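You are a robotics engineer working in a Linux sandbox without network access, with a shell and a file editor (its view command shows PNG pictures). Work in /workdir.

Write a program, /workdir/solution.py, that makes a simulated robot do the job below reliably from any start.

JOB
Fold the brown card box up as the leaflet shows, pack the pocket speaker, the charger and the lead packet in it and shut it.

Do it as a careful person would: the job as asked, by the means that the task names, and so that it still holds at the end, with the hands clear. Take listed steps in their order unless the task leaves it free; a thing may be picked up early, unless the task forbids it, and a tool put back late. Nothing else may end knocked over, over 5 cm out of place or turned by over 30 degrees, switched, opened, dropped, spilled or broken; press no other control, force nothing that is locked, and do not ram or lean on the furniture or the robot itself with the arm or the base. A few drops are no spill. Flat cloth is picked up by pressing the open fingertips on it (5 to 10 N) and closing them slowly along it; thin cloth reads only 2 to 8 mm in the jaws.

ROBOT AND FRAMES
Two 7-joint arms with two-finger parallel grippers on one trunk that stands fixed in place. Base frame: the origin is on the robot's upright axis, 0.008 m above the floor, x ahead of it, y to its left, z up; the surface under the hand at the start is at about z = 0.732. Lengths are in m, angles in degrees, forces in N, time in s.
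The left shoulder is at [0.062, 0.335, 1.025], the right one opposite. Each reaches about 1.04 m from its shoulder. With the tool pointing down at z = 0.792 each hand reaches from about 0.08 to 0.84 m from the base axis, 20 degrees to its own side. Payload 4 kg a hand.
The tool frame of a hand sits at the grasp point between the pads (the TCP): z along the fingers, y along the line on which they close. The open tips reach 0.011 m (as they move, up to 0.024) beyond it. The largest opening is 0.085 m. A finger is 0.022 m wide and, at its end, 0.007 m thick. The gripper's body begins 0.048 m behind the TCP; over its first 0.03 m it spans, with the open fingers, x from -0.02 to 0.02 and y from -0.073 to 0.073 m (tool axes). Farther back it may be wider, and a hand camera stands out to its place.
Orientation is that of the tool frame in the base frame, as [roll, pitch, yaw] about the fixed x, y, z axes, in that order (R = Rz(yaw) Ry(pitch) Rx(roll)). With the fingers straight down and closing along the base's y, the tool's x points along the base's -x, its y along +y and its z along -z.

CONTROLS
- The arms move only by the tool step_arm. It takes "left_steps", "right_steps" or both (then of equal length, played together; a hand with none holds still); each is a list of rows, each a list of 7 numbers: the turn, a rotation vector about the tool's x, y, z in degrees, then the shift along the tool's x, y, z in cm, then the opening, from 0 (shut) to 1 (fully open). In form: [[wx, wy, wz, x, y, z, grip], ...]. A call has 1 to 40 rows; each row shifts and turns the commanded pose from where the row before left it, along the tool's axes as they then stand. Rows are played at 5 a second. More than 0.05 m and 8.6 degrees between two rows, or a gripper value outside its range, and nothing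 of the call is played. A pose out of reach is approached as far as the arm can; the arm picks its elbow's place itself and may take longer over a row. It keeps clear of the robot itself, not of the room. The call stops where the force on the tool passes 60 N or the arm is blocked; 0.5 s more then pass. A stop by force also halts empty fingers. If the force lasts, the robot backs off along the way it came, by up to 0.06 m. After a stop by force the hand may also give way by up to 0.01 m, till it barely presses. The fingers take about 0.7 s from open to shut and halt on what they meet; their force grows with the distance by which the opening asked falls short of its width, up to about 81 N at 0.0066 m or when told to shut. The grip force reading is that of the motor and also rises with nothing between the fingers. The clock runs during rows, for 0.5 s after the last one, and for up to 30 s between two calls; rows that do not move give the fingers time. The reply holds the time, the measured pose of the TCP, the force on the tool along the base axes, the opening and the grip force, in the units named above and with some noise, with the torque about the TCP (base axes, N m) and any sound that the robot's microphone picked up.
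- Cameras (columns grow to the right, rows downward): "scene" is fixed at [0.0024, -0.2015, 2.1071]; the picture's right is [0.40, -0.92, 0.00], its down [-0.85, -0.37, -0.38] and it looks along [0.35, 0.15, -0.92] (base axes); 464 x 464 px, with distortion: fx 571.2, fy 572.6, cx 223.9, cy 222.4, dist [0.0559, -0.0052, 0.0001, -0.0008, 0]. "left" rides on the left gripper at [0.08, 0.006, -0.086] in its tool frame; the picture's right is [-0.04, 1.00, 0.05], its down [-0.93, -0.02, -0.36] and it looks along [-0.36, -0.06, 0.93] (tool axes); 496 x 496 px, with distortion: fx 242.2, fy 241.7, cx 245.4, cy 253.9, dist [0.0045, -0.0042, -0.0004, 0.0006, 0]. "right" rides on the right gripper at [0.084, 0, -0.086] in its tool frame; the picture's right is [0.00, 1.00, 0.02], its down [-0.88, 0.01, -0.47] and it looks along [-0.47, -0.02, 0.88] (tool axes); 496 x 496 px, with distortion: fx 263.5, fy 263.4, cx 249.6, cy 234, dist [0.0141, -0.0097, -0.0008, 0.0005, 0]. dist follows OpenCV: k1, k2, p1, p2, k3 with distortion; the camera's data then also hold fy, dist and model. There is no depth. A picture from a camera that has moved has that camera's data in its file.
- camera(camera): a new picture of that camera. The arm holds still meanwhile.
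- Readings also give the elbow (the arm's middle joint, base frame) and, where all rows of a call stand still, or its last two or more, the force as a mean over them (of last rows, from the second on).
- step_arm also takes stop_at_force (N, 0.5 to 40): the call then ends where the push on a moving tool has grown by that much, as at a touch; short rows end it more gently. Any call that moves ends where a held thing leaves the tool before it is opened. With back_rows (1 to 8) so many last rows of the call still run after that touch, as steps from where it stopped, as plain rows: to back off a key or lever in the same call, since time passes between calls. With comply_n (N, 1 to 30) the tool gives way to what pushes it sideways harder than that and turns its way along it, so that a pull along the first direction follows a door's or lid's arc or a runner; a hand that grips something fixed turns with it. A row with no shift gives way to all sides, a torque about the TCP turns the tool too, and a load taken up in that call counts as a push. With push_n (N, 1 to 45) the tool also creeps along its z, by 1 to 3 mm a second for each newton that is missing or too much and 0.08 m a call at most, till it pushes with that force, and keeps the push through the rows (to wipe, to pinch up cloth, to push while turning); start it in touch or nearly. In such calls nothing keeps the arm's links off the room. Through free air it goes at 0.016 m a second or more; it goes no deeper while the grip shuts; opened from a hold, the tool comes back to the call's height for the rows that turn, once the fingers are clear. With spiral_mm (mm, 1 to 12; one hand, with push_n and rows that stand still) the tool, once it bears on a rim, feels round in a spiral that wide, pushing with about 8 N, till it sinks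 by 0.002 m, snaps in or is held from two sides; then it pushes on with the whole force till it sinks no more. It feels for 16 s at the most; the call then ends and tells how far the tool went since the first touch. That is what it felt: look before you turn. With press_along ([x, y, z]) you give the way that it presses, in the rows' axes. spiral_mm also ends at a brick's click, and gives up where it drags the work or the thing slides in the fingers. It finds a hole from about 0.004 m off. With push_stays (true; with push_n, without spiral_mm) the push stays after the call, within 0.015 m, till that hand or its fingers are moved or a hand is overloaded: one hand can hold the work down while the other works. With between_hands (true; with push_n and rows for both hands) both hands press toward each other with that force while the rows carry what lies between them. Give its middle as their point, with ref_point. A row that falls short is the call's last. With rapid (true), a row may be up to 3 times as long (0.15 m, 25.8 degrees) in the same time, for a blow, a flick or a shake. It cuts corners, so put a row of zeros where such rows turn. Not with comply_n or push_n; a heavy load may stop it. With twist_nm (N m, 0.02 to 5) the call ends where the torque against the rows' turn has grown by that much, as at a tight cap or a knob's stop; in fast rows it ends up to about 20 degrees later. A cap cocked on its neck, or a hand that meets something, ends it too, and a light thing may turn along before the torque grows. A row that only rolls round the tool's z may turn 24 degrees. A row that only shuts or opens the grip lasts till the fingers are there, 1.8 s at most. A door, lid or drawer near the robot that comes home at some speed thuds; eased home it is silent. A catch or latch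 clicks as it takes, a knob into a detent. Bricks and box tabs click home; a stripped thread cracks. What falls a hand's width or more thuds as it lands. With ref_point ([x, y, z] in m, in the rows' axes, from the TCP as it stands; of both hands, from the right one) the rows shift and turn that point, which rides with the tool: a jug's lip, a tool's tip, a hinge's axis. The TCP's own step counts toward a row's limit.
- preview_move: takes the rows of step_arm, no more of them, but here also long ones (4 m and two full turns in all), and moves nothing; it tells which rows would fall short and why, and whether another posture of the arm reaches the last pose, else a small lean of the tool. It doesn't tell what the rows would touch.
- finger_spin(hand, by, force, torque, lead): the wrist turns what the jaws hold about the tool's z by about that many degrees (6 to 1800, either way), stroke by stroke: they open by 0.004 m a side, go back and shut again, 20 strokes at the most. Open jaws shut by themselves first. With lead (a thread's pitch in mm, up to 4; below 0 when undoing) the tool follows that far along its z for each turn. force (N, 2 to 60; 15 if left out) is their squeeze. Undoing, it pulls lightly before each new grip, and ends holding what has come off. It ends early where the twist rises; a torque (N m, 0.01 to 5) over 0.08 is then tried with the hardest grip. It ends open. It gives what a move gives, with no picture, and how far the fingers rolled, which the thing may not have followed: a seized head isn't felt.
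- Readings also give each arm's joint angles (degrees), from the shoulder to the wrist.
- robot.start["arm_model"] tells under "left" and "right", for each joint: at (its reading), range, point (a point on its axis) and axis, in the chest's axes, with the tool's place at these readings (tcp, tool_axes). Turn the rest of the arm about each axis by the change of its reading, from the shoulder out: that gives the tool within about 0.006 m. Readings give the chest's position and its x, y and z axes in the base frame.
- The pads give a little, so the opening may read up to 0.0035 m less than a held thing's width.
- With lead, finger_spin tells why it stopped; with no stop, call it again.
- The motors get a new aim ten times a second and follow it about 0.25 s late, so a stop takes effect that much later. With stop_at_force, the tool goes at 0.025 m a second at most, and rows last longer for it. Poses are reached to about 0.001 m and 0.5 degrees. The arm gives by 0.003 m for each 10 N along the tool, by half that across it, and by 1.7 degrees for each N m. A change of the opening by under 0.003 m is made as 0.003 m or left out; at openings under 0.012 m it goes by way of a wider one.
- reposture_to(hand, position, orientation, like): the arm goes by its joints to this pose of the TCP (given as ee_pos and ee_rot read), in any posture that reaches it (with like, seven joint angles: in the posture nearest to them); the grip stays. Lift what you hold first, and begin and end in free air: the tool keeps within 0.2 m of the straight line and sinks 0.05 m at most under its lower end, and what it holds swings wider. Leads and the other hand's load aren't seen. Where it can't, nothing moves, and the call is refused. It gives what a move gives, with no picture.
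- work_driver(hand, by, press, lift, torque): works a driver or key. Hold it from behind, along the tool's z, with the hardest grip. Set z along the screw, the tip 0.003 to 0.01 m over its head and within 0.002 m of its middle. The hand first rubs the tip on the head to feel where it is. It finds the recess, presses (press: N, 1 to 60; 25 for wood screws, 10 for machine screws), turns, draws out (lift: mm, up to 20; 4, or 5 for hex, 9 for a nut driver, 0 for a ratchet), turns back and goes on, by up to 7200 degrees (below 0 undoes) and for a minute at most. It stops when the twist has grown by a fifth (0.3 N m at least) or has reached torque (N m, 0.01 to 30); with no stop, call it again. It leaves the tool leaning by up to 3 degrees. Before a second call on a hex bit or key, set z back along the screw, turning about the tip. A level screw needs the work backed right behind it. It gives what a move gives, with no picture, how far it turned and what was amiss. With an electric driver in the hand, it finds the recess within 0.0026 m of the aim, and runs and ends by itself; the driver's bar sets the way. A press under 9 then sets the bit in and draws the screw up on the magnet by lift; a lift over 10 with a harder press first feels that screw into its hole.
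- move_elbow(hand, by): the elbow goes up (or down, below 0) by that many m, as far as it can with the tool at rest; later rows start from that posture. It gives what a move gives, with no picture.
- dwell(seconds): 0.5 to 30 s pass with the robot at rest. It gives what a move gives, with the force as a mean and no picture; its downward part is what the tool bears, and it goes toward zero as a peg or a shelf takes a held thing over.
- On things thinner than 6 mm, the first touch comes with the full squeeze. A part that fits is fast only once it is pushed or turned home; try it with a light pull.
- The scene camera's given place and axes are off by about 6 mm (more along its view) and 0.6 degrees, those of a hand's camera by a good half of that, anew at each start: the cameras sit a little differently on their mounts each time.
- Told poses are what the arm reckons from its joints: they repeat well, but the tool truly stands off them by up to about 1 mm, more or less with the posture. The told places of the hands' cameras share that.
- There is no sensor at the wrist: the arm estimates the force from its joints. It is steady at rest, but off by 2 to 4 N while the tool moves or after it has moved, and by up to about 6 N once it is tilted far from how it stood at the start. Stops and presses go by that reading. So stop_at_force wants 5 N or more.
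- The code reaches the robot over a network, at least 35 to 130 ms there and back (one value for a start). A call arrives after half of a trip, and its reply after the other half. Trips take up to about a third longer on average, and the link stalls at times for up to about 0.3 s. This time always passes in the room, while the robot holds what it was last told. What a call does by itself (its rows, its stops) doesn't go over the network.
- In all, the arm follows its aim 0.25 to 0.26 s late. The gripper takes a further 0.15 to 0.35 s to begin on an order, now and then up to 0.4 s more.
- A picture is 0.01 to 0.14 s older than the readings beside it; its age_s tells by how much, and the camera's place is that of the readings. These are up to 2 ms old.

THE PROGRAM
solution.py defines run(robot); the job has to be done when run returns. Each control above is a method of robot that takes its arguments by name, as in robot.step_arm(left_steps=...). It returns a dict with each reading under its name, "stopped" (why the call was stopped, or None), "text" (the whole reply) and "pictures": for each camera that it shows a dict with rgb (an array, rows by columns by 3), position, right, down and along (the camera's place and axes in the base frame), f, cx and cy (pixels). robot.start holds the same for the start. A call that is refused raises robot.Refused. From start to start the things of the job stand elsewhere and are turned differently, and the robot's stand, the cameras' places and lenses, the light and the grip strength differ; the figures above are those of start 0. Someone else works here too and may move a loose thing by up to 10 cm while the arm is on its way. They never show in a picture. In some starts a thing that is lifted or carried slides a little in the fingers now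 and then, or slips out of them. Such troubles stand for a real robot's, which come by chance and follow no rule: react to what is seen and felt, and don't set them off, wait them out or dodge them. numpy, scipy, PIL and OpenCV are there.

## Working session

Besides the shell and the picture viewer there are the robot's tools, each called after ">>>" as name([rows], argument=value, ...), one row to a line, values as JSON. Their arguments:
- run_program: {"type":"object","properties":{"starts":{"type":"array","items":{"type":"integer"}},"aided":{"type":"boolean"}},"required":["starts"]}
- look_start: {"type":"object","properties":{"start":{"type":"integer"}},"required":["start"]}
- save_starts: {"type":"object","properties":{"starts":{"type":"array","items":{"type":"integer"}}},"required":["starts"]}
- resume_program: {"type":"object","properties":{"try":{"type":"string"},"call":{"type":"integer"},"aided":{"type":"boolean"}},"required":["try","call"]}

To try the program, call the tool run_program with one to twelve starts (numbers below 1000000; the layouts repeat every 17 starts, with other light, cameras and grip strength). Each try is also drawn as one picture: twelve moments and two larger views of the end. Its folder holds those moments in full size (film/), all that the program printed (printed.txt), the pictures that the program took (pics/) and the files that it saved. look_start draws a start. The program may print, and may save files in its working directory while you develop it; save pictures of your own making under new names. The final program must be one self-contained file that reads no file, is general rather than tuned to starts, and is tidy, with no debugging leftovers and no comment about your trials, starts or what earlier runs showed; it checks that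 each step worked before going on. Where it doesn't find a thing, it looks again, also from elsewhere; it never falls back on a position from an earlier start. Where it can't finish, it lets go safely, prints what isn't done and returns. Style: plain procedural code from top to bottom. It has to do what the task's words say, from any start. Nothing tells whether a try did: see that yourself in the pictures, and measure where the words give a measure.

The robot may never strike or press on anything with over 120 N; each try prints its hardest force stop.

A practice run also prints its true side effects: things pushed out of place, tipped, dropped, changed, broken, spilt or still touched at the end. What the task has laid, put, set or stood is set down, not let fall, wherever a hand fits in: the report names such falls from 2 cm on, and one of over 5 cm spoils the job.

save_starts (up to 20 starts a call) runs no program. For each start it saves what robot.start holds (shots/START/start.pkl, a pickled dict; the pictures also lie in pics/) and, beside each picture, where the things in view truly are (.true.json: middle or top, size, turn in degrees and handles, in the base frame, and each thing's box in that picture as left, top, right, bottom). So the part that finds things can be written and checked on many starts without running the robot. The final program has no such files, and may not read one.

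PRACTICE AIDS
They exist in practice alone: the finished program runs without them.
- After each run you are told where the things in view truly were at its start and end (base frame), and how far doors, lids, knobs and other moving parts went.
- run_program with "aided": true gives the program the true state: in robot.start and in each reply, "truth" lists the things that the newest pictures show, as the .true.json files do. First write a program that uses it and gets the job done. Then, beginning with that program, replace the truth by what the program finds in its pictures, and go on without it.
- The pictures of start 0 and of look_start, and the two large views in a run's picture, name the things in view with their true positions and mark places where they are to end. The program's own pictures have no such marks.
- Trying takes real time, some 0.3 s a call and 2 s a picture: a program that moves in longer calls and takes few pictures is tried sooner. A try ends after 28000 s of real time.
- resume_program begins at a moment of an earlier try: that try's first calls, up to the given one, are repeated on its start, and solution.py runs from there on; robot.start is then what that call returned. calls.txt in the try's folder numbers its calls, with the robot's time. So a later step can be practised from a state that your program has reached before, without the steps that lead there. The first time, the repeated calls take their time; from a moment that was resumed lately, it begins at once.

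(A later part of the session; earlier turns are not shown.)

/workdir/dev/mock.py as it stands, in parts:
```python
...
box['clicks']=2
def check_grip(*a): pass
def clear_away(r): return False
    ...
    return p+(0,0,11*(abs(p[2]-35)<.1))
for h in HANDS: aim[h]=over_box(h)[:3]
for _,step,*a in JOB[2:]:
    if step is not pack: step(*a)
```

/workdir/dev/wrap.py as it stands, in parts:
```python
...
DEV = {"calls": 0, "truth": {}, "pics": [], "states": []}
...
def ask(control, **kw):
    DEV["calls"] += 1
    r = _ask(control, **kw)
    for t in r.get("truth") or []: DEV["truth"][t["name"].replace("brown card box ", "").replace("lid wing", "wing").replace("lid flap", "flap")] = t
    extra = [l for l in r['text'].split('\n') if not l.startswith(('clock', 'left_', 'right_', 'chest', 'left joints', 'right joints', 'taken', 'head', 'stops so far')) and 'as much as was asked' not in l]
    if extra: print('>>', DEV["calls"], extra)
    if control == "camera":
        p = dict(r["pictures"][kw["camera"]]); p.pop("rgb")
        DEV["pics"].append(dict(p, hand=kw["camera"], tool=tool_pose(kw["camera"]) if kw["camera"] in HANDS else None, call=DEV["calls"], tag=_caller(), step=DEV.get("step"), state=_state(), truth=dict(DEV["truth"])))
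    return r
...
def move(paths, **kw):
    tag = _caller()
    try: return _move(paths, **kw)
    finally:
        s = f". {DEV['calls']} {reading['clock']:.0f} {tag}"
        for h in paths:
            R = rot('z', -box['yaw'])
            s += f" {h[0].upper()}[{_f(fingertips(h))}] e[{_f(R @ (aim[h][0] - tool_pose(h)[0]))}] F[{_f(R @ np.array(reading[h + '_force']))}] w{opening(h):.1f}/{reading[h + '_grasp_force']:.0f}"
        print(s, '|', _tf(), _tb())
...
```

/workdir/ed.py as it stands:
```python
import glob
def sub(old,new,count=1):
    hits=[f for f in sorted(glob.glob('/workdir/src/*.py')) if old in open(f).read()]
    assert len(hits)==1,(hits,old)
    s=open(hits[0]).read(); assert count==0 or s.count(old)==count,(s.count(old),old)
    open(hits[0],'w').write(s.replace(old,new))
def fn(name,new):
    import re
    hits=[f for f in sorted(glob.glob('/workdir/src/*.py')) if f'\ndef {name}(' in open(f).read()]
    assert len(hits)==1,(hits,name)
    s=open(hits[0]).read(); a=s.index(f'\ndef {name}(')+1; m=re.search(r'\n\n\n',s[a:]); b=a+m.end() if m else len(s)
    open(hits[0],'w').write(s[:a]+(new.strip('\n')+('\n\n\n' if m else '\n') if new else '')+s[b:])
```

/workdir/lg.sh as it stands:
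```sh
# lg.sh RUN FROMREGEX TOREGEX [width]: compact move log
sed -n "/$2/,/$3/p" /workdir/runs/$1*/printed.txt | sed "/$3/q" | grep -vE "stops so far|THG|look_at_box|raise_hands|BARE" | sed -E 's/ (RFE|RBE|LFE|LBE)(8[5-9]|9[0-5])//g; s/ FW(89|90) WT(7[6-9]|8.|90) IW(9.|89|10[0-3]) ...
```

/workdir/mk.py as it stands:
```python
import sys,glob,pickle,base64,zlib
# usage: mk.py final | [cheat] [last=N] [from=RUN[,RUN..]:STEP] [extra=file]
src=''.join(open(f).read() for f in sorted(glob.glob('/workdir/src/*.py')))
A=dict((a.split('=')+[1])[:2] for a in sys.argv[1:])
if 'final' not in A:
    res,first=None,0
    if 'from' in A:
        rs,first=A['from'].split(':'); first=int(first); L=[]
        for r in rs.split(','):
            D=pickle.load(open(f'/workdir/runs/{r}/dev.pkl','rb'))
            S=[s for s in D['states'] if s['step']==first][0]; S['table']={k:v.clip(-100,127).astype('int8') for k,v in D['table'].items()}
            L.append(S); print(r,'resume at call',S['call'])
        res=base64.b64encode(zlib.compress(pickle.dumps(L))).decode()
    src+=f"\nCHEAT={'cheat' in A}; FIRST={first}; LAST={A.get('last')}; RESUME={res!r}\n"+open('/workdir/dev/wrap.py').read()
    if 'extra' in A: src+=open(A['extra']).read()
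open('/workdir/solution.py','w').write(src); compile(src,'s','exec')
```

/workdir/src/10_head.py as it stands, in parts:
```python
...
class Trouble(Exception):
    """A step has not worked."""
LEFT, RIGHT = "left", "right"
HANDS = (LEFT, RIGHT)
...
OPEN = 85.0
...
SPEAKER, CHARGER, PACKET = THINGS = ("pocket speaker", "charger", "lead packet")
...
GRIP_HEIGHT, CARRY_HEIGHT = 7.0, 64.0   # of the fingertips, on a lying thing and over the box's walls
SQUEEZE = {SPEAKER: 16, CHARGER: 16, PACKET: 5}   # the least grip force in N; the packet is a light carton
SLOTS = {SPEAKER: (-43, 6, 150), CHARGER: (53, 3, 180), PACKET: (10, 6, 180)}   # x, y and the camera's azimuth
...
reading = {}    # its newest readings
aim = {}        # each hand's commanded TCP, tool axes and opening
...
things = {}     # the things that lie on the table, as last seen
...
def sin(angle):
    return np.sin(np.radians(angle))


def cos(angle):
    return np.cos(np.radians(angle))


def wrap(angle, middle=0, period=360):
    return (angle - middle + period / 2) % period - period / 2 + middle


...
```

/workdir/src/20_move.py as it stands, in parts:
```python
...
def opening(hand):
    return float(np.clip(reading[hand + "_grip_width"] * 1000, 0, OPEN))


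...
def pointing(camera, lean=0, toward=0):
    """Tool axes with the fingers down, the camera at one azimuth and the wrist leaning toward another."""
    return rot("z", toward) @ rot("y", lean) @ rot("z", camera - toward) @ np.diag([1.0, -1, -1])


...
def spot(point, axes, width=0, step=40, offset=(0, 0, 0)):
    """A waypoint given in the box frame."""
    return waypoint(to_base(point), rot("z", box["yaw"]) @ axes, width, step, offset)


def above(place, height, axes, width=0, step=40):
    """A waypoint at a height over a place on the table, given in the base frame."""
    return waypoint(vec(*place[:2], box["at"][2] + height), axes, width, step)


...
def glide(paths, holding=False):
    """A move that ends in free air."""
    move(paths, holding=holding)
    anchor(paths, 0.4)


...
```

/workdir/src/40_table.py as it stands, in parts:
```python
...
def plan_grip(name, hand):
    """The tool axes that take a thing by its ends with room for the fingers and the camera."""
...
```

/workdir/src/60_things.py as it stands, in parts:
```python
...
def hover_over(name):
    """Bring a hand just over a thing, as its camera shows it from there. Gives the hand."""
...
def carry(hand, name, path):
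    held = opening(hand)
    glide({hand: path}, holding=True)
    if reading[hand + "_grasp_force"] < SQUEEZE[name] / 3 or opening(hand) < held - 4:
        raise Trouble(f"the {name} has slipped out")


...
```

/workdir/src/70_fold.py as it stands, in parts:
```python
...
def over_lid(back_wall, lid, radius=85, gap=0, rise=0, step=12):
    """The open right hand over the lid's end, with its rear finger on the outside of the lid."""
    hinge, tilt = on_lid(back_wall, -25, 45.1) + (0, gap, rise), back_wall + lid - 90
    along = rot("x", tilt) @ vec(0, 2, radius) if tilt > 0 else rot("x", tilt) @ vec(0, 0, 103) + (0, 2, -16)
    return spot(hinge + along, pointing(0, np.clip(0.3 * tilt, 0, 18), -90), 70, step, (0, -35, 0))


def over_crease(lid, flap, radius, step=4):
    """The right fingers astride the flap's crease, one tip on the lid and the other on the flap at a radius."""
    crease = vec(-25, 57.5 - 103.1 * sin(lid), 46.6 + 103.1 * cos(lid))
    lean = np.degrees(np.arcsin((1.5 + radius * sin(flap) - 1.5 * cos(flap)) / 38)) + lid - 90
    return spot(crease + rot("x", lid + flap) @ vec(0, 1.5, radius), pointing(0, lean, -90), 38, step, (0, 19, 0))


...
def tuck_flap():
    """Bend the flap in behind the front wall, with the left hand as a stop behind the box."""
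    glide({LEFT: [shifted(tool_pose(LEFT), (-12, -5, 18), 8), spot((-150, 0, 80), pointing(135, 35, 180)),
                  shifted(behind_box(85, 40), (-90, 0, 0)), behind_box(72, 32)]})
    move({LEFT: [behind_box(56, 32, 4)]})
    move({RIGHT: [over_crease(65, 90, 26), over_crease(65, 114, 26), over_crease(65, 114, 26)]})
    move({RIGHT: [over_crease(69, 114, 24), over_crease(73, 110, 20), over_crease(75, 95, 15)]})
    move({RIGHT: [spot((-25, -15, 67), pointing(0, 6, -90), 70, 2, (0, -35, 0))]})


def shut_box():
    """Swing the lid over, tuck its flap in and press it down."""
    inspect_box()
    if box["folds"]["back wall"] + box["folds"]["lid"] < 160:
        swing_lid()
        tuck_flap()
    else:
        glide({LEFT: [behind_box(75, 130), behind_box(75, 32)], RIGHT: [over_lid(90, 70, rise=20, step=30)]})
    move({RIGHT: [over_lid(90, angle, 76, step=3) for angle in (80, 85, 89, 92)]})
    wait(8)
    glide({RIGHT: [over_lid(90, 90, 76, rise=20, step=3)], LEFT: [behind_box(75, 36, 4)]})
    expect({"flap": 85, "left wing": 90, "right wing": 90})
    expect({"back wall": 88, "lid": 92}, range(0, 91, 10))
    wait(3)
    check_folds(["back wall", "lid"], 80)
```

```bash
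cd /workdir && cat > tmp/e.py <<'EOF'
from ed import *
sub('SQUEEZE = {SPEAKER: 16, CHARGER: 16, PACKET: 5}   # the least grip force in N; the packet is a light carton',
    'BITE = {SPEAKER: 2.8, CHARGER: 2.8, PACKET: 0.9}   # how far under its length a thing is gripped; the packet crushes')
sub('''def check_grip(''','''def set_jaws(hand, width):
    move({hand: [(*aim[hand][:2], min(width, OPEN), 1)]})


def check_grip(''')
fn('pick_up','''def close_on(hand, name):
    """Close the fingers bite by bite till they press on a thing and get no farther.

    The jaws make no change under 3 mm, so each bite goes by way of a wider opening.
    """
    set_jaws(hand, things[name]["length"] + 7)
    for _ in range(int(20 / BITE[name]) + 1):
        before = opening(hand)
        set_jaws(hand, before + 4)
        set_jaws(hand, before - BITE[name])
        if opening(hand) > before - BITE[name] / 4 and reading[hand + "_grasp_force"] > 1.4:
            return
    raise Trouble(f"the {name} is not between the fingers")


def pick_up(name):
    """Take a thing by its ends and lift it a little. Gives the hand."""
    hand = hover_over(name)
    place, axes = things[name]["at"], plan_grip(name, hand)
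    width = min(things[name]["length"] + 13, OPEN)
    glide({hand: [above(place, 45, axes, width), above(place, 32, axes, width, 6)]})
    if move({hand: [above(place, GRIP_HEIGHT + 3, axes, width, 5)]}, touch=10):
        raise Trouble(f"the fingers don't get round the {name}")
    close_on(hand, name)
    del things[name]
    carry(hand, name, [above(place, 38, *aim[hand][1:], 12)])
    return hand
''')
sub('< SQUEEZE[name] / 3 or','< 0.5 or')
EOF
PYTHONPATH=. python3 tmp/e.py
./lg.sh 056_start58 'step 11' 'the lid is not' 165 | head -22; echo; ./lg.sh 056_start59 'step 3' 'trying again' 165 | tail -9
```

```text
== step 11 shut_box () call 333 t=674
LOC 336 [0.84] 426 229 256 err[0.1 -1.6 0.5 -0.1] t0 BW26/27 0.2s
337 679 swing:1423 L[-86 -47 58] e[-1 0 0] F[0 0 0] w0.0/61 R[-26 176 55] e[1 0 0] F[0 0 0] w70.0/0 | BW27 FLA68 RW93 LW89 err[0.1 -1.6 0.5 -0.1]
340 681 swing:1427 L[-87 -47 47] e[0 0 -12] F[1 -2 32] w0.0/67 | BW27 FLA68 RW93 LW89 err[0.1 -1.6 0.5 -0.1]
341 688 swing:1431 R[-25 -53 74] e[0 0 0] F[1 1 1] w70.0/1 | BW27 LID63 FLA68 RW93 LW89 err[0.1 -1.6 0.5 -0.1]
342 691 swing:1433 R[-25 -38 78] e[0 0 0] F[1 1 0] w38.1/0 | BW27 LID65 FLA72 RW93 LW89 err[0.1 -1.6 0.5 -0.1]
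345 696 tuck:1439 L[-25 82 32] e[0 1 0] F[0 0 1] w0.0/61 | BW90 LID65 FLA72 RW93 LW89 err[0.1 -1.6 0.5 -0.1]
346 698 tuck:1441 L[-25 68 32] e[0 -1 0] F[1 2 0] w0.0/62 | BW90 LID64 FLA72 RW93 LW89 err[-0.8 -1.9 0.5 -0.1]
347 700 tuck:1442 R[-25 -21 69] e[0 1 1] F[1 -1 2] w38.4/1 | BW89 LID66 FLA114 RW93 LW89 err[-0.6 -2.9 0.5 -0.1]
348 701 tuck:1443 R[-25 -26 64] e[0 -1 -1] F[2 0 3] w38.8/4 | BW90 LID71 FLA108 RW93 LW89 err[-0.6 -2.9 0.5 -0.1]
349 704 tuck:1444 R[-25 -48 64] e[0 -2 -1] F[2 1 3] w70.4/2 | BW85 LID75 FLA90 RW93 LW89 err[-0.9 -14.3 0.5 0.9]
350 707 shut:1455 R[-27 -49 55] e[2 -3 -19] F[10 1 27] w72.1/12 | BW85 LID76 FLA89 RW93 LW89 err[-2.3 -16.7 0.5 0.9]
352 718 shut:1457 R[-25 -52 57] e[0 -1 1] F[-1 0 0] w70.4/1 L[-25 86 36] e[0 0 0] F[1 -1 0] w0.0/61 | BW85 LID75 FLA90 RW93 LW89 err[-1.4 -20.6 0.5 0.9]
LOC 357 [0.1, 0.78] 358 236 267 err[-0.0 -6.9 0.5 -0.3] t0 BW58/50 LID37/43 FLA85/68 0.5s
the back wall is not folded; trying again
358 730 let:335 L[-101 92 249] e[0 0 0] F[0 1 0] w84.7/0 R[120 105 249] e[-1 -1 0] F[0 0 0] w85.0/0 | BW50 LID43 FLA68 RW93 LW89 err[-0.0 -6.9 0.5 -0.3]
LOC 361 [0.87] 353 236 267 err[0.2 -1.9 0.5 -0.3] t0 BW52/50 LID42/43 FLA85/68 0.2s
362 734 swing:1423 L[-87 -47 58] e[0 0 0] F[1 0 0] w0.0/47 R[-25 65 124] e[0 1 0] F[2 0 0] w70.4/0 | BW50 LID43 FLA68 RW93 LW89 err[0.2 -1.9 0.5 -0.3]
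365 736 swing:1427 L[-87 -47 47] e[0 0 -11] F[0 -1 39] w0.0/67 | BW50 LID43 FLA68 RW93 LW89 err[0.2 -1.9 0.5 -0.3]
366 740 swing:1431 R[-24 -53 74] e[-1 0 -1] F[1 1 2] w70.4/0 | BW50 LID70 FLA68 RW93 LW89 err[0.2 -1.9 0.5 -0.3]
367 743 swing:1433 R[-25 -37 78] e[0 0 0] F[2 1 0] w38.1/0 | BW50 LID70 FLA68 RW93 LW89 err[0.2 -1.9 0.5 -0.3]
370 748 tuck:1439 L[-25 83 31] e[0 0 1] F[0 0 -1] w0.0/48 | BW84 LID70 FLA68 RW93 LW89 err[0.2 -1.9 0.5 0.7]

89 170 fold:1105 L[-126 -1 74] e[0 1 1] F[1 0 -2] w0.0/56 | RS79 RFE-1 RBE-1 LS80 LFE-1 LBE-1 err[-0.9 0.2 -0.0 -0.3]
LOC 93 [0.84] 562 77 276 err[0.2 -0.6 -0.0 -0.3] t0 RS81/79 LS84/80 0.2s
== step 4 fold_ears ('right',) call 93 t=174
LOC 96 [0.84] 562 77 276 err[0.2 -0.7 -0.0 -0.3] t0 RS81/79 LS84/80 0.2s
97 178 fold:1120 L[-46 -1 14] e[0 1 0] F[-2 -1 -1] w0.0/56 R[110 0 80] e[0 0 0] F[-1 1 1] w0.0/53 | RS79 RFE-1 RBE-1 LS80 LFE-1 LBE-1 err[0.2 -0.7 -0.0 -0.3]
100 180 fold:1122 L[-45 -1 7] e[0 1 -17] F[-7 -10 32] w0.0/60 | RS79 RFE-1 RBE-1 LS80 LFE-1 LBE-1 err[0.2 -0.7 -0.0 -0.3]
101 181 fold:1125 R[130 -92 16] e[0 1 0] F[0 0 2] w0.0/53 | RS79 RFE-1 RBE-1 LS80 LFE-1 LBE-1 err[0.2 -0.7 -0.0 -0.3]
102 185 fold:1127 R[59 -59 16] e[0 0 0] F[-1 1 0] w0.0/53 | WT1 RS76 RBE-1 LS79 LFE-1 LBE-1 err[-1.7 9.6 -0.0 2.7]
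the arm stopped: stopped in row 14 (left hand): the force on the tool passed its limit at 60 N (the readings are from after the stop); the commanded pose is now the 
```

```bash
cd /workdir && cat > tmp/k.py <<'EOF'
import glob,re,sys,math
for pre in sys.argv[1:]:
  for f in sorted(glob.glob(f'runs/{pre}*/printed.txt')):
    L=[l for l in open(f) if re.search(r'(tuck_flap|shut_box):\d+ R',l)][:4]; s=f[5:16]
    for l in L:
        g=lambda n:int(re.search(n+r'(-?\d+)',l.split('|')[1])[1]); b,d,a=g('BW'),g('LID'),g('FLA'); r=math.radians
        y=56.5+45.1*math.cos(r(b))+103.1*math.cos(r(b+d))+35.6*math.cos(r(b+d+a)); z=1.5+45.1*math.sin(r(b))+103.1*math.sin(r(b+d))+35.6*math.sin(r(b+d+a))
        s+=f" | {b},{d},{a} ({y:.0f},{z:.0f}) dy{re.search(r'err.[^ ]+ ([^ ]+)',l)[1]} F{re.search(r'F.-?[0-9]+ -?[0-9]+ (-?[0-9]+)',l)[1]}"
    print(s)
EOF
python3 tmp/k.py 052 056; for r in runs/056*; do echo -n "${r: -2} "; grep -E "fold_(side|ears):.* e\[[^]]* -1[0-9]\]" $r/printed.txt | sed -E 's/.* e\[[^ ]+ [^ ]+ ([^]]+)\] F\[([^]]+)\].*/\1:\2;/' | tr '\n' ' '; echo; done
```

```text
052_start34 | 90,64,113 (-38,56) dy-1.5 F2 | 90,70,106 (-43,46) dy-1.5 F5 | 89,72,98 (-47,45) dy-8.6 F2 | 89,92,88 (-46,9) dy-10.5 F2
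052_start36 | 88,66,109 (-39,56) dy-0.6 F3 | 90,73,99 (-47,41) dy-0.6 F3 | 91,73,99 (-48,40) dy-1.6 F2 | 90,91,89 (-47,9) dy-2.6 F4
052_start37 | 90,65,114 (-38,55) dy-1.4 F1 | 90,70,109 (-41,46) dy-1.4 F4 | 90,72,98 (-48,43) dy-8.4 F3 | 88,93,86 (-47,9) dy-11.3 F2
052_start38 | 90,65,116 (-36,55) dy-1.8 F1 | 88,73,105 (-42,45) dy-3.8 F5 | 85,77,93 (-47,44) dy-14.8 F3 | 87,94,86 (-46,9) dy-13.8 F4
052_start40 | 90,64,112 (-39,56) dy-0.5 F-0 | 90,69,105 (-43,48) dy-1.5 F2 | 90,72,99 (-47,43) dy-6.5 F1 | 90,90,90 (-47,11) dy-7.6 F1
052_start43 | 90,64,113 (-38,56) dy-0.7 F4 | 90,72,104 (-44,43) dy-1.7 F4 | 90,74,98 (-48,40) dy-2.7 F2 | 89,92,88 (-46,9) dy-2.7 F3
052_start46
052_start47 | 90,64,116 (-36,56) dy-1.6 F1 | 90,70,110 (-40,46) dy-1.6 F2 | 90,72,99 (-47,43) dy-2.6 F0 | 90,92,88 (-47,7) dy-2.6 F1
056_start49 | 90,65,116 (-36,55) dy-1.9 F2 | 90,72,110 (-40,43) dy-2.9 F2 | 88,75,96 (-47,42) dy-4.9 F2 | 87,94,86 (-46,9) dy-4.9 F2
056_start50 | 90,65,112 (-39,55) dy-0.2 F4 | 90,73,99 (-47,41) dy-1.2 F2 | 90,75,98 (-47,38) dy-2.2 F1 | 90,90,90 (-47,11) dy-2.2 F2
056_start52 | 90,64,112 (-39,56) dy-1.4 F1 | 90,72,100 (-47,43) dy-1.4 F2 | 90,73,99 (-47,41) dy-1.4 F2 | 90,90,90 (-47,11) dy-1.4 F3
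056_start56 | 90,64,114 (-37,56) dy-0.8 F1 | 90,70,111 (-40,46) dy-1.8 F4 | 89,73,98 (-47,43) dy-7.8 F1 | 90,92,89 (-46,7) dy-9.8 F2
056_start58 | 89,66,114 (-37,55) dy-2.9 F2 | 90,71,108 (-42,45) dy-2.9 F3 | 85,75,90 (-49,48) dy-14.3 F3 | 85,76,89 (-49,47) dy-16.7 F27
056_start59 | 90,64,113 (-38,56) dy-0.1 F0 | 90,72,104 (-44,43) dy-0.1 F3 | 90,74,99 (-47,40) dy-1.2 F2 | 90,91,89 (-47,9) dy-1.2 F3
056_start61 | 90,64,114 (-37,56) dy-0.7 F2 | 90,73,104 (-44,41) dy-0.7 F2 | 86,77,93 (-48,42) dy-7.7 F2 | 87,94,86 (-46,9) dy-7.7 F4
056_start62 | 90,64,116 (-36,56) dy-0.7 F2 | 91,70,112 (-40,45) dy-0.7 F4 | 91,73,100 (-47,40) dy-1.7 F3 | 91,90,90 (-47,9) dy-1.7 F4
056_start65 | 89,66,112 (-38,55) dy-0.7 F1 | 90,72,107 (-42,43) dy-0.7 F2 | 85,78,93 (-47,42) dy-10.7 F2 | 87,94,85 (-47,9) dy-11.7 F4
49 -17:-4 -10 39; -17:8 -9 27; -17:-4 -10 38; -17:7 -9 29; 
50 -17:-4 -7 37; -17:7 -6 30; -17:-2 -8 38; -17:10 -6 33; 
52 -17:-6 -9 37; -17:6 -7 29; -17:-3 -8 36; -17:4 -6 29; 
56 -17:-6 -7 35; -17:8 -8 32; -17:-6 -8 36; -17:4 -6 32; 
58 -17:0 -7 44; -17:7 -4 22; -18:1 -6 42; -18:10 -2 24; 
59 -17:-7 -9 31; -17:4 -10 26; -17:-7 -10 32; -17:-9 -9 32; -17:5 -12 26; 
61 -17:-3 -7 41; -17:4 -3 25; -17:4 -4 26; -17:-3 -6 41; -17:6 -6 33; 
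62 -18:-2 -8 43; -17:11 -7 27; -18:-2 -6 39; -17:11 -6 28; 
65 -17:-7 -6 34; -17:7 -9 34; -17:-7 -7 36; -17:6 -8 35; 
```

```bash
cd /workdir && cat > tmp/e.py <<'EOF'
from ed import *
sub('''    move({RIGHT: [over_crease(69, 114, 24), over_crease(73, 110, 20), over_crease(75, 95, 15)]})
    move({RIGHT: [spot((-25, -15, 67), pointing(0, 6, -90), 70, 2, (0, -35, 0))]})
''','''    move({RIGHT: [over_crease(69, 114, 24), over_crease(73, 110, 20), over_crease(77, 102, 15),
                  over_crease(80, 96, 11), over_crease(82, 92, 8)]})
    move({RIGHT: [spot((-25, -7, 57), pointing(0, 6, -90), 70, 2, (0, -35, 0))]})
''')
sub('over_lid(90, angle, 76, step=3) for angle in (80, 85, 89, 92)','over_lid(90, angle, 70, step=3) for angle in (85, 89, 92)')
sub('over_lid(90, 90, 76, rise=20','over_lid(90, 90, 70, rise=20')
s=open('dev/wrap.py').read()
s=s.replace('''    if extra: print(''','''    for h in HANDS:
        if np.linalg.norm(r.get(h + '_force', 0)) > 47: extra.append(f"FORCE {h} {r[h + '_force']} step {DEV.get('step')}")
    if extra: print(''')
open('dev/wrap.py','w').write(s)
EOF
PYTHONPATH=. python3 tmp/e.py; grep -m1 -A2 "^>> 102" runs/056_start59/printed.txt | cut -c1-420 | head -1;  ./lg.sh 056_start59 'the arm stopped' '^. 104' 150 | tail -2; ./lg.sh 056_start61 'step 3' 'trying again' 150; ./lg.sh 056_start50 'step 1' 'trying again' 100 | head -4; grep -E "^THG" runs/056_start50/printed.txt | head -8 | grep -oE "THG [0-9]+|cha[^|]*" | tr '\n' ' '
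```

```text
>> 102 ['stops so far: 1, the hardest at 60 N', 'stopped in row 14 (left hand): the force on the tool passed its limit at 60 N (the readings are from after the stop); the commanded pose is now the measured one']
the arm stopped: stopped in row 14 (left hand): the force on the tool passed its limit at 60 N (the readings are from after the stop); the commanded p
103 187 let:335 L[-71 2 62] e[0 1 0] F[0 0 -2] w0.0/56 R[57 -57 76] e[0 0 0] F[-4 -1 -1] w0.0/54 | WT1 RS76 RFE65 RBE-1 LS79 LFE-1 LBE-1 err[-0.7 9.5 
== step 3 fold_side ('left',) call 111 t=212
LOC 114 [0.92] 480 161 -91 err[-0.3 -1.3 0.4 0.1] t0 RS82/79 0.2s
115 216 fold:1096 R[0 -1 14] e[0 1 -1] F[0 0 1] w0.0/75 L[-151 0 9] e[0 0 -1] F[0 0 0] w0.0/76 | RS79 err[-0.3 -1.3 0.4 0.1]
118 218 fold:1098 R[-2 1 7] e[2 -1 -17] F[4 -3 25] w0.0/85 | RS79 err[-0.3 -1.3 0.4 0.1]
119 222 lift:1085 L[-138 3 0] e[7 0 -1] F[-13 0 3] w0.0/75 | RS79 err[4.7 -0.2 0.4 0.1]
120 228 lift:1088 L[-123 3 25] e[0 1 1] F[0 0 0] w0.0/76 | RS79 err[4.7 -0.2 0.4 0.1]
122 232 lift:1092 L[-151 3 25] e[0 1 1] F[0 1 0] w0.0/76 | RS79 err[-1.3 -0.2 0.4 0.1]
123 236 lift:1085 L[-136 3 0] e[9 1 -1] F[-13 0 7] w0.0/76 | RS79 err[5.7 1.0 0.4 0.1]
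124 241 lift:1088 L[-122 1 24] e[1 2 0] F[0 1 -1] w0.0/76 | RS79 err[6.7 1.0 0.4 1.1]
126 245 lift:1092 L[-151 1 26] e[1 3 0] F[1 1 0] w0.0/76 | RS79 err[-0.7 1.0 0.4 1.1]
127 251 lift:1085 L[-132 1 0] e[9 3 -1] F[-15 2 3] w0.0/76 | RS79 err[9.3 1.2 0.4 1.1]
128 255 lift:1088 L[-120 1 24] e[1 3 0] F[0 1 0] w0.0/76 | RS79 err[10.3 1.2 0.4 1.1]
130 259 lift:1092 L[-152 1 26] e[1 2 0] F[1 -1 1] w0.0/76 | RS79 err[-0.9 1.2 0.4 1.1]
131 264 fold:1102 L[-72 -3 21] e[1 3 1] F[0 1 2] w0.0/76 | RS79 LS2 err[-0.9 1.2 0.4 1.1]
133 274 fold:1105 L[-127 -3 75] e[1 3 0] F[1 1 -1] w0.0/76 | RS79 LS2 err[-0.9 1.2 0.4 1.1]
LOC 137 [0.9] 482 137 -90 err[0.5 -1.0 0.4 -0.3] t0 RS82/79 LS0/2 0.2s
the left side is not folded; trying again
== step 1 bring_blank () call 18 t=38
LOC 22 [0.98] 506 30 270 err[0.7 -0.6 0.1 0.6] t0  0.1s
23 45 hover:895 R[429 -109 335] e[0 0 0] F[-2 0 1] w85.0/0 |  err[0.7 -0.6 0.1 0.6]
24 47 hover:898 L[-160 63 150] e[0 0 0] F[2 -1 0] w85.0/0 |  err[0.7 -0.6 0.1 0.6]
THG 18 cha 567 190 32x43 e 0.3 -0.5 l0.4 a-0  THG 22 cha 568 190 33x44 e 0.5 -0.7 l0.7 a-1  THG 25 cha 568 190 31x44 e 0.8 -1.4 l0.9 a0  THG 27 cha 568 190 31x43 e 2.1 -1.5 l-0.1 a-1 THG 50 cha 527 253 33x43 e 0.7 -1.0 l-0.0 a-2  THG 53 cha 526 253 31x43 e -0.1 -0.9 l0.1 a-1  THG 55 cha 527 253 31x42 e 0.7 -1.1 l-0.8 a0 THG 67 cha 525 325 31x43 e 1.2 -0.2 l0.0 a-1 
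```

```bash
cd /workdir && cat > tmp/l.py <<'EOF'
import glob,re,sys
for pre in sys.argv[1:]:
  for f in sorted(glob.glob(f'runs/{pre}*/printed.txt')):
    L=[l for l in open(f) if 'lift_edge:' in l]; s=f[5:8]+f[14:16]
    for a,b in zip(L[::3],L[1::3]):
        h=re.search(r' ([LR])\[',a)[1]; F=re.search(r'F\[(\S+) \S+ (\S+)\]',a); z=re.search(r' [LR]\[\S+ \S+ (\S+)\]',a)[1]; m=re.search(h+r'S(\d+)',b)
        s+=f" | {h} z{z} F{F[1].strip('-')},{F[2]} d{re.search(r'err.-?([^ ]+)',a)[1]} >{m[1] if m else 0}"
    print(s)
EOF
python3 tmp/l.py 049 052 056
```

```text
0498/ | R z0 F15,6 d0.1 >7 | R z1 F17,3 d1.2 >44 | L z0 F12,5 d5.6 >0 | L z0 F15,9 d4.3 >6 | L z0 F14,6 d8.6 >40
05234 | R z0 F20,11 d0.4 >33 | L z1 F19,3 d0.2 >39
05236 | R z1 F19,7 d0.1 >36 | L z1 F19,4 d0.0 >37
05237 | R z0 F20,7 d0.4 >36 | L z1 F24,5 d1.0 >39
05238 | R z0 F16,5 d0.9 >37 | L z0 F18,7 d0.6 >35
05240 | R z1 F18,6 d0.7 >34 | L z0 F23,2 d0.2 >40
05243 | R z1 F19,10 d0.2 >35 | L z1 F21,5 d0.1 >38
05246 | R z0 F17,4 d0.7 >36 | L z0 F14,3 d1.5 >37
05247 | R z0 F22,9 d0.4 >36 | L z1 F20,2 d0.6 >39
05649 | R z1 F17,6 d0.3 >35 | L z0 F20,3 d0.3 >38
05650 | R z0 F18,9 d0.6 >35 | L z0 F18,2 d0.4 >38
05652 | R z0 F16,8 d0.4 >8 | R z0 F21,8 d0.7 >53 | L z1 F19,5 d0.6 >38
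05656 | R z0 F18,5 d0.5 >36 | L z0 F20,5 d0.1 >36
05658 | R z0 F20,8 d0.2 >33 | L z1 F18,1 d0.1 >39
05659 | R z0 F14,6 d0.2 >36 | L z0 F18,4 d0.2 >37
05661 | R z1 F17,8 d0.5 >34 | L z0 F13,3 d4.7 >0 | L z0 F13,7 d5.7 >0 | L z0 F15,3 d9.3 >0 | L z0 F19,4 d0.5 >39
05662 | R z0 F17,10 d0.1 >32 | L z0 F19,2 d0.8 >39
05665 | R z1 F19,4 d0.7 >36 | L z0 F20,7 d0.7 >37
```

```bash
cd /workdir && python3 - <<'EOF'
s=open('dev/wrap.py').read()
s=s.replace("        for h in paths:\n","        for h in [*paths] + [h for h in HANDS if h not in paths and np.linalg.norm(reading[h + '_force']) > 10]:\n")
open('dev/wrap.py','w').write(s)
EOF
python3 mk.py from=056_start59:4 last=5
```

```text
056_start59 resume at call 93
```

>>> resume_program(try="056_start59", call=93, aided=true)

```text
start 59: the program ran to its end; ended at 211 s after 19 calls; force stops 0; side effects: none; picture: runs/062_start59/film.png
truly, at the start (base frame, m): brown card box middle [0.632, 0.032, 0.747], turned -98.0 degrees; pocket speaker middle [0.669, -0.266, 0.757], turned 41.0 degrees; brown card box inside top [0.634, 0.032, 0.749], turned -98.0 degrees; charger middle [0.601, 0.291, 0.755], turned -102.0 degrees; lead packet middle [0.738, 0.21, 0.754], turned -112.0 degrees; brown card box right front ear middle [0.537, -0.065, 0.747], turned to -0.0 degrees (shut 90.0, open 0.0); brown card box left front ear middle [0.565, 0.151, 0.747], turned to -0.0 degrees (shut 90.0, open 0.0); brown card box right side middle [0.618, -0.076, 0.747], turned to 0.0 degrees (shut 90.0, open 0.0); brown card box left side middle [0.646, 0.141, 0.747], turned to 0.0 degrees (shut 90.0, open 0.0); brown card box right back ear middle [0.696, -0.086, 0.747], turned to 0.0 degrees (shut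 90.0, open 0.0); brown card box wall top middle [0.528, 0.046, 0.747], turned to -0.0 degrees (shut 90.0, open 0.0); brown card box front wall middle [0.553, 0.043, 0.747], turned to -0.0 degrees (shut 90.0, open 0.0); brown card box inner wall middle [0.503, 0.049, 0.747], turned to 0.0 degrees (shut 90.0, open 0.0); brown card box left back ear middle [0.724, 0.13, 0.747], turned to 0.0 degrees (shut 90.0, open 0.0); brown card box right lid wing middle [0.774, -0.085, 0.747], turned to 0.0 degrees (shut 90.0, open 0.0); brown card box back wall middle [0.711, 0.022, 0.747], turned to -0.0 degrees (shut 90.0, open 0.0)
truly, at the end (base frame, m): brown card box middle [0.562, 0.077, 0.747], turned -84.0 degrees; pocket speaker middle [0.669, -0.266, 0.757], turned 41.0 degrees; brown card box inside top [0.564, 0.077, 0.749], turned -84.0 degrees; charger middle [0.601, 0.291, 0.755], turned -102.0 degrees; lead packet middle [0.725, 0.288, 0.754], turned -112.0 degrees; brown card box right back ear middle [0.622, 0.014, 0.776], turned to 89.6 degrees (shut 90.0, open 0.0); brown card box right side middle [0.572, -0.016, 0.769], turned to 73.3 degrees (shut 90.0, open 0.0); brown card box left back ear middle [0.63, 0.176, 0.769], turned to -1.3 degrees (shut 90.0, open 0.0); brown card box left side middle [0.552, 0.167, 0.77], turned to 79.5 degrees (shut 90.0, open 0.0); brown card box right front ear middle [0.516, 0.006, 0.777], turned to 90.5 degrees (shut 90.0, open 0.0); brown card box left front ear middle [0.471, 0.159, 0.769], turned to -1.3 degrees (shut 90.0, open 0.0); brown card box left lid wing middle [0.706, 0.191, 0.747], turned to 0.0 degrees (shut 90.0, open 0.0); brown card box back wall middle [0.641, 0.085, 0.747], turned to 0.0 degrees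 (shut 90.0, open 0.0); brown card box right lid wing middle [0.727, -0.004, 0.747], turned to -0.0 degrees (shut 90.0, open 0.0); brown card box front wall middle [0.483, 0.068, 0.747], turned to 0.0 degrees (shut 90.0, open 0.0); brown card box lid middle [0.714, 0.093, 0.747], turned to -0.0 degrees (shut 90.0, open 0.0)
truly, parts that move: brown card box right front ear turns from 90 (shut) to 0 (open) degrees: -0 at the start, -1.5 to 154 on the way, 90.5 at the end; brown card box left front ear turns from 90 (shut) to 0 (open) degrees: -0 at the start, -2.1 to -0 on the way, -1.3 at the end; brown card box right side turns from 90 (shut) to 0 (open) degrees: 0 at the start, 0 to 135 on the way, 73.3 at the end; brown card box left side turns from 90 (shut) to 0 (open) degrees: 0 at the start, 0 to 135.4 on the way, 79.5 at the end; brown card box right back ear turns from 90 (shut) to 0 (open) degrees: 0 at the start, -1.5 to 152.9 on the way, 89.6 at the end; brown card box wall top turns from 90 (shut) to 0 (open) degrees: -0 at the start, -0 to -0 on the way, -0 at the end; brown card box front wall turns from 90 (shut) to 0 (open) degrees: -0 at the start, -0 to -0 on the way, 0 at the end; brown card box inner wall turns from 90 (shut) to 0 (open) degrees: 0 at the start, 0 to 0 on the way, -0 at the end
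```

```bash
cd /workdir && ./lg.sh 062 'step 4' 'trying again' 150 | sed -E 's/ (RFE|RBE|LFE|LBE)-1//g' | head -14;  python3 mk.py from=056_start61:3 last=4
```

```text
== step 4 fold_ears ('right',) call 93 t=174
LOC 96 [0.87] 562 77 276 err[0.2 -0.6 -0.0 -0.3] t0 RS80/79 LS83/80 0.2s
97 177 fold:1133 L[-46 0 14] e[1 0 0] F[-1 0 0] w0.0/50 R[110 -1 80] e[0 1 0] F[-3 0 1] w0.0/36 | RS79 LS80 err[0.2 -0.6 -0.0 
100 179 fold:1135 L[-46 -1 7] e[1 1 -17] F[-6 -7 30] w0.0/60 | RS79 LS80 err[0.2 -0.6 -0.0 -0.3]
101 181 fold:1138 R[130 -92 16] e[0 1 0] F[0 0 1] w0.0/36 L[-46 -1 7] e[1 1 -17] F[-6 -7 30] w0.0/60 | RS79 LS80 err[0.2 -0.6 
102 185 fold:1140 R[59 -22 16] e[0 -1 0] F[-2 -1 1] w0.0/36 L[-46 0 7] e[1 0 -17] F[-5 -7 30] w0.0/60 | RS76 RFE154 LS80 err[0.2 -0.
104 194 fold:1142 R[46 -58 75] e[0 -1 0] F[-1 0 0] w0.0/37 L[-45 0 7] e[0 0 -17] F[-5 -6 30] w0.0/60 | RS74 LS80 err[0.3 0.4 -0.0 -0
105 196 fold:1138 R[130 88 16] e[0 0 0] F[-1 -1 1] w0.0/36 L[-45 0 7] e[0 0 -17] F[-5 -6 30] w0.0/60 | RS74 LS80 err[0.3 0.4 -0.0 -0
106 199 fold:1140 R[61 26 16] e[0 1 0] F[-2 1 0] w0.0/37 L[-45 0 7] e[0 0 -17] F[-5 -6 30] w0.0/60 | RS75 RBE153 LS80 err[0.3 0.4 -0.0 -0.
108 208 fold:1142 R[50 60 75] e[0 0 0] F[-1 0 -1] w0.0/37 L[-45 0 7] e[0 0 -17] F[-4 -6 29] w0.0/60 | RS73 LS80 err[0.3 0.4 -0.0 -0.3]
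LOC 112 [0.87] 563 77 276 err[-0.1 -0.6 -0.0 -0.1] t0 RS74/73/90/90 LS84/80 0.3s
The box is folded, packed and shut.
END 112 t=211 RS73 LS80 err[-0.1 -0.6 -0.0 -0.1]
                                                                                                                                                      
056_start61 resume at call 111
```

>>> resume_program(try="056_start61", call=111, aided=true)

```text
start 61: the program ran to its end; ended at 278 s after 26 calls; force stops 0; side effects: none; picture: runs/063_start61/film.png
truly, at the start (base frame, m): brown card box middle [0.487, 0.029, 0.744], turned 1.0 degrees; pocket speaker middle [0.512, 0.335, 0.752], turned -23.0 degrees; brown card box inside top [0.487, 0.031, 0.745], turned 1.0 degrees; charger middle [0.645, 0.251, 0.752], turned -104.0 degrees; lead packet middle [0.448, -0.256, 0.751], turned 144.0 degrees; brown card box lid flap middle [0.483, 0.252, 0.744], turned to 0.0 degrees (shut 90.0, open 0.0); brown card box inner wall middle [0.489, -0.102, 0.744], turned to 0.0 degrees (shut 90.0, open 0.0); brown card box right lid wing middle [0.583, 0.186, 0.744], turned to 0.0 degrees (shut 90.0, open 0.0); brown card box wall top middle [0.489, -0.076, 0.744], turned to -0.0 degrees (shut 90.0, open 0.0); brown card box front wall middle [0.488, -0.05, 0.744], turned to -0.0 degrees (shut 90.0, open 0.0); brown card box left front ear middle [0.379, -0.055, 0.744], turned to -0.0 degrees (shut 90.0, open 0.0); brown card box lid middle [0.485, 0.182, 0.744], turned to -0.0 degrees (shut 90.0, open 0.0); brown card box left side middle [0.378, 0.027, 0.744], turned to 0.0 degrees (shut 90.0, open 0.0); brown card box right front ear middle [0.597, -0.051, 0.744], turned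 to -0.0 degrees (shut 90.0, open 0.0); brown card box right back ear middle [0.595, 0.109, 0.744], turned to 0.0 degrees (shut 90.0, open 0.0); brown card box left lid wing middle [0.386, 0.183, 0.744], turned to 0.0 degrees (shut 90.0, open 0.0)
truly, at the end (base frame, m): brown card box middle [0.481, 0.14, 0.744], turned -90.0 degrees; pocket speaker middle [0.515, 0.398, 0.752], turned -24.0 degrees; brown card box inside top [0.483, 0.14, 0.745], turned -90.0 degrees; charger middle [0.665, 0.354, 0.752], turned -104.0 degrees; lead packet middle [0.448, -0.256, 0.751], turned 144.0 degrees; brown card box right side middle [0.481, 0.049, 0.766], turned to 78.7 degrees (shut 90.0, open 0.0); brown card box left side middle [0.482, 0.231, 0.766], turned to 79.0 degrees (shut 90.0, open 0.0); brown card box right back ear middle [0.56, 0.048, 0.766], turned to -0.5 degrees (shut 90.0, open 0.0); brown card box left back ear middle [0.56, 0.231, 0.766], turned to -0.6 degrees (shut 90.0, open 0.0); brown card box left front ear middle [0.4, 0.231, 0.766], turned to -0.6 degrees (shut 90.0, open 0.0); brown card box right front ear middle [0.399, 0.049, 0.766], turned to -0.5 degrees (shut 90.0, open 0.0); brown card box back wall middle [0.561, 0.14, 0.744], turned to 0.0 degrees (shut 90.0, open 0.0); brown card box right lid wing middle [0.637, 0.041, 0.744], turned to 0.0 degrees (shut 90.0, open 0.0); brown card box left lid wing middle [0.637, 0.238, 0.744], turned to 0.0 degrees (shut 90.0, open 0.0); brown card box front wall middle [0.402, 0.14, 0.744], turned to 0.0 degrees (shut 90.0, open 0.0); brown card box lid middle [0.635, 0.139, 0.744], turned to -0.0 degrees (shut 90.0, open 0.0)
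truly, parts that move: brown card box lid flap turns from 90 (shut) to 0 (open) degrees: 0 at the start, 0 to 0 on the way, 0 at the end; brown card box inner wall turns from 90 (shut) to 0 (open) degrees: 0 at the start, 0 to 0 on the way, -0 at the end; brown card box right lid wing turns from 90 (shut) to 0 (open) degrees: 0 at the start, 0 to 0 on the way, 0 at the end; brown card box wall top turns from 90 (shut) to 0 (open) degrees: -0 at the start, -0 to -0 on the way, 0 at the end; brown card box front wall turns from 90 (shut) to 0 (open) degrees: -0 at the start, -0 to -0 on the way, 0 at the end; brown card box left front ear turns from 90 (shut) to 0 (open) degrees: -0 at the start, -0.6 to -0 on the way, -0.6 at the end; brown card box lid turns from 90 (shut) to 0 (open) degrees: -0 at the start, -0 to -0 on the way, -0 at the end; brown card box left side turns from 90 (shut) to 0 (open) degrees: 0 at the start, 0 to 134.5 on the way, 79 at the end
```

```bash
cd /workdir && ./lg.sh 063 'step 3' 'XXX' 165 | grep -E "lift|fold" | sed -n '2,5p;16,20p'
```

```text
115 216 fold:1109 R[-1 -1 14] e[1 1 0] F[0 0 1] w0.0/75 L[-151 0 8] e[0 0 0] F[-1 1 1] w0.0/76 | RS79 err[-0.4 -1.7 0.4 0.1]
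118 217 fold:1111 R[-2 1 7] e[2 -1 -17] F[5 -4 25] w0.0/86 | RS79 err[-0.4 -1.7 0.4 0.1]
119 222 lift:1098 L[-138 4 0] e[7 0 -1] F[-14 1 3] w0.0/76 R[-3 3 7] e[3 -3 -17] F[2 -1 23] w0.0/87 | RS79 err[4.6 -0.6 0.4 0.1]
120 228 lift:1101 L[-123 3 26] e[0 1 0] F[0 1 -1] w0.0/76 R[-3 3 7] e[3 -3 -17] F[2 -1 23] w0.0/85 | RS79 err[4.6 -0.6 0.4 0.1]
```

```bash
cd /workdir && ./lg.sh 063 'step 3' 'XXX' 175 | grep -E "lift|fold" | sed -n '5,12p' | sed -E 's/ w0.0\/[0-9]+//g'; ./lg.sh 056_start61 'left side is not' 'step 4' 175 | grep -E "lift|fold:" | sed -E 's/ w0.0\/[0-9]+//g' | head -4; for r in 49 58 62; do ./lg.sh 056_start$r 'step 3' 'step 4' 175 | grep -E "lift|fold:" | sed -E 's/ w0.0\/[0-9]+//g' | sed -n 2,3p; done
```

```text
120 228 lift:1101 L[-123 3 26] e[0 1 0] F[0 1 -1] R[-3 3 7] e[3 -3 -17] F[2 -1 23] | RS79 err[4.6 -0.6 0.4 0.1]
122 231 lift:1105 L[-150 2 26] e[0 2 0] F[1 1 0] R[-9 3 7] e[3 -3 -17] F[2 0 23] | RS79 err[-1.2 -0.6 0.4 0.1]
123 236 lift:1098 L[-137 3 0] e[10 1 -1] F[-15 1 4] R[-9 4 7] e[3 -4 -17] F[2 -2 24] | RS79 err[5.8 0.6 0.4 0.1]
124 241 lift:1101 L[-122 2 25] e[0 2 0] F[1 1 0] R[-8 4 7] e[2 -4 -17] F[3 -2 24] | RS79 LS5 err[5.8 0.6 0.4 0.1]
126 245 lift:1105 L[-150 1 26] e[0 3 0] F[1 0 0] R[-15 4 7] e[3 -4 -17] F[3 -2 24] | RS79 LS5 err[-1.0 0.6 0.4 0.1]
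127 250 lift:1098 L[-134 1 0] e[10 2 -1] F[-18 1 4] R[-15 4 7] e[3 -4 -17] F[3 0 23] | RS79 LS6 err[8.0 0.7 0.4 1.1]
128 255 lift:1101 L[-124 1 24] e[6 2 0] F[-8 1 2] R[-15 4 7] e[2 -4 -17] F[4 0 24] | RS79 LS40 err[8.0 0.7 0.4 1.1]
130 259 lift:1105 L[-152 1 26] e[1 3 0] F[0 0 0] R[-24 4 7] e[2 -4 -17] F[4 0 24] | RS79 LS18 err[-1.5 0.7 0.4 1.1]
142 284 fold:1096 R[0 0 14] e[0 0 -1] F[-1 1 0] L[-151 -1 8] e[0 1 0] F[0 1 1] | RS79 LS2 err[0.5 -1.1 0.4 -0.3]
145 285 fold:1098 R[-2 1 7] e[2 0 -17] F[4 -4 26] | RS79 LS2 err[-0.5 -1.1 0.4 -0.3]
146 290 lift:1085 L[-142 3 0] e[11 1 -1] F[-19 2 4] | RS79 LS2 err[0.5 -1.1 0.4 -0.3]
147 296 lift:1088 L[-132 3 28] e[8 1 -2] F[-14 0 5] | RS79 LS39 err[0.5 -1.1 0.4 -0.3]
100 176 fold:1098 R[0 0 7] e[0 0 -17] F[8 -9 27] | RS79 RFE-1 RBE-1 err[0.3 -1.1 -0.3 -0.5]
101 180 lift:1085 L[-142 4 0] e[11 0 -1] F[-20 -1 3] | RS79 RFE-1 RBE-1 err[0.3 -1.1 -0.3 -0.5]
113 219 fold:1098 R[-3 1 7] e[3 -1 -17] F[7 -4 22] | RS79 RFE-1 RBE-1 err[-2.9 -0.9 0.5 -0.1]
114 223 lift:1085 L[-141 5 1] e[10 -1 -2] F[-18 1 1] | RS79 RFE-1 RBE-1 err[0.1 -0.2 0.5 -0.1]
129 221 fold:1098 R[0 0 7] e[0 0 -17] F[11 -7 27] | RS80 RFE-1 RBE-1 err[-0.8 0.2 0.8 0.4]
130 226 lift:1085 L[-141 4 0] e[10 0 -1] F[-19 -2 2] | RS80 RFE-1 RBE-1 err[-0.8 0.2 0.8 0.4]
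```

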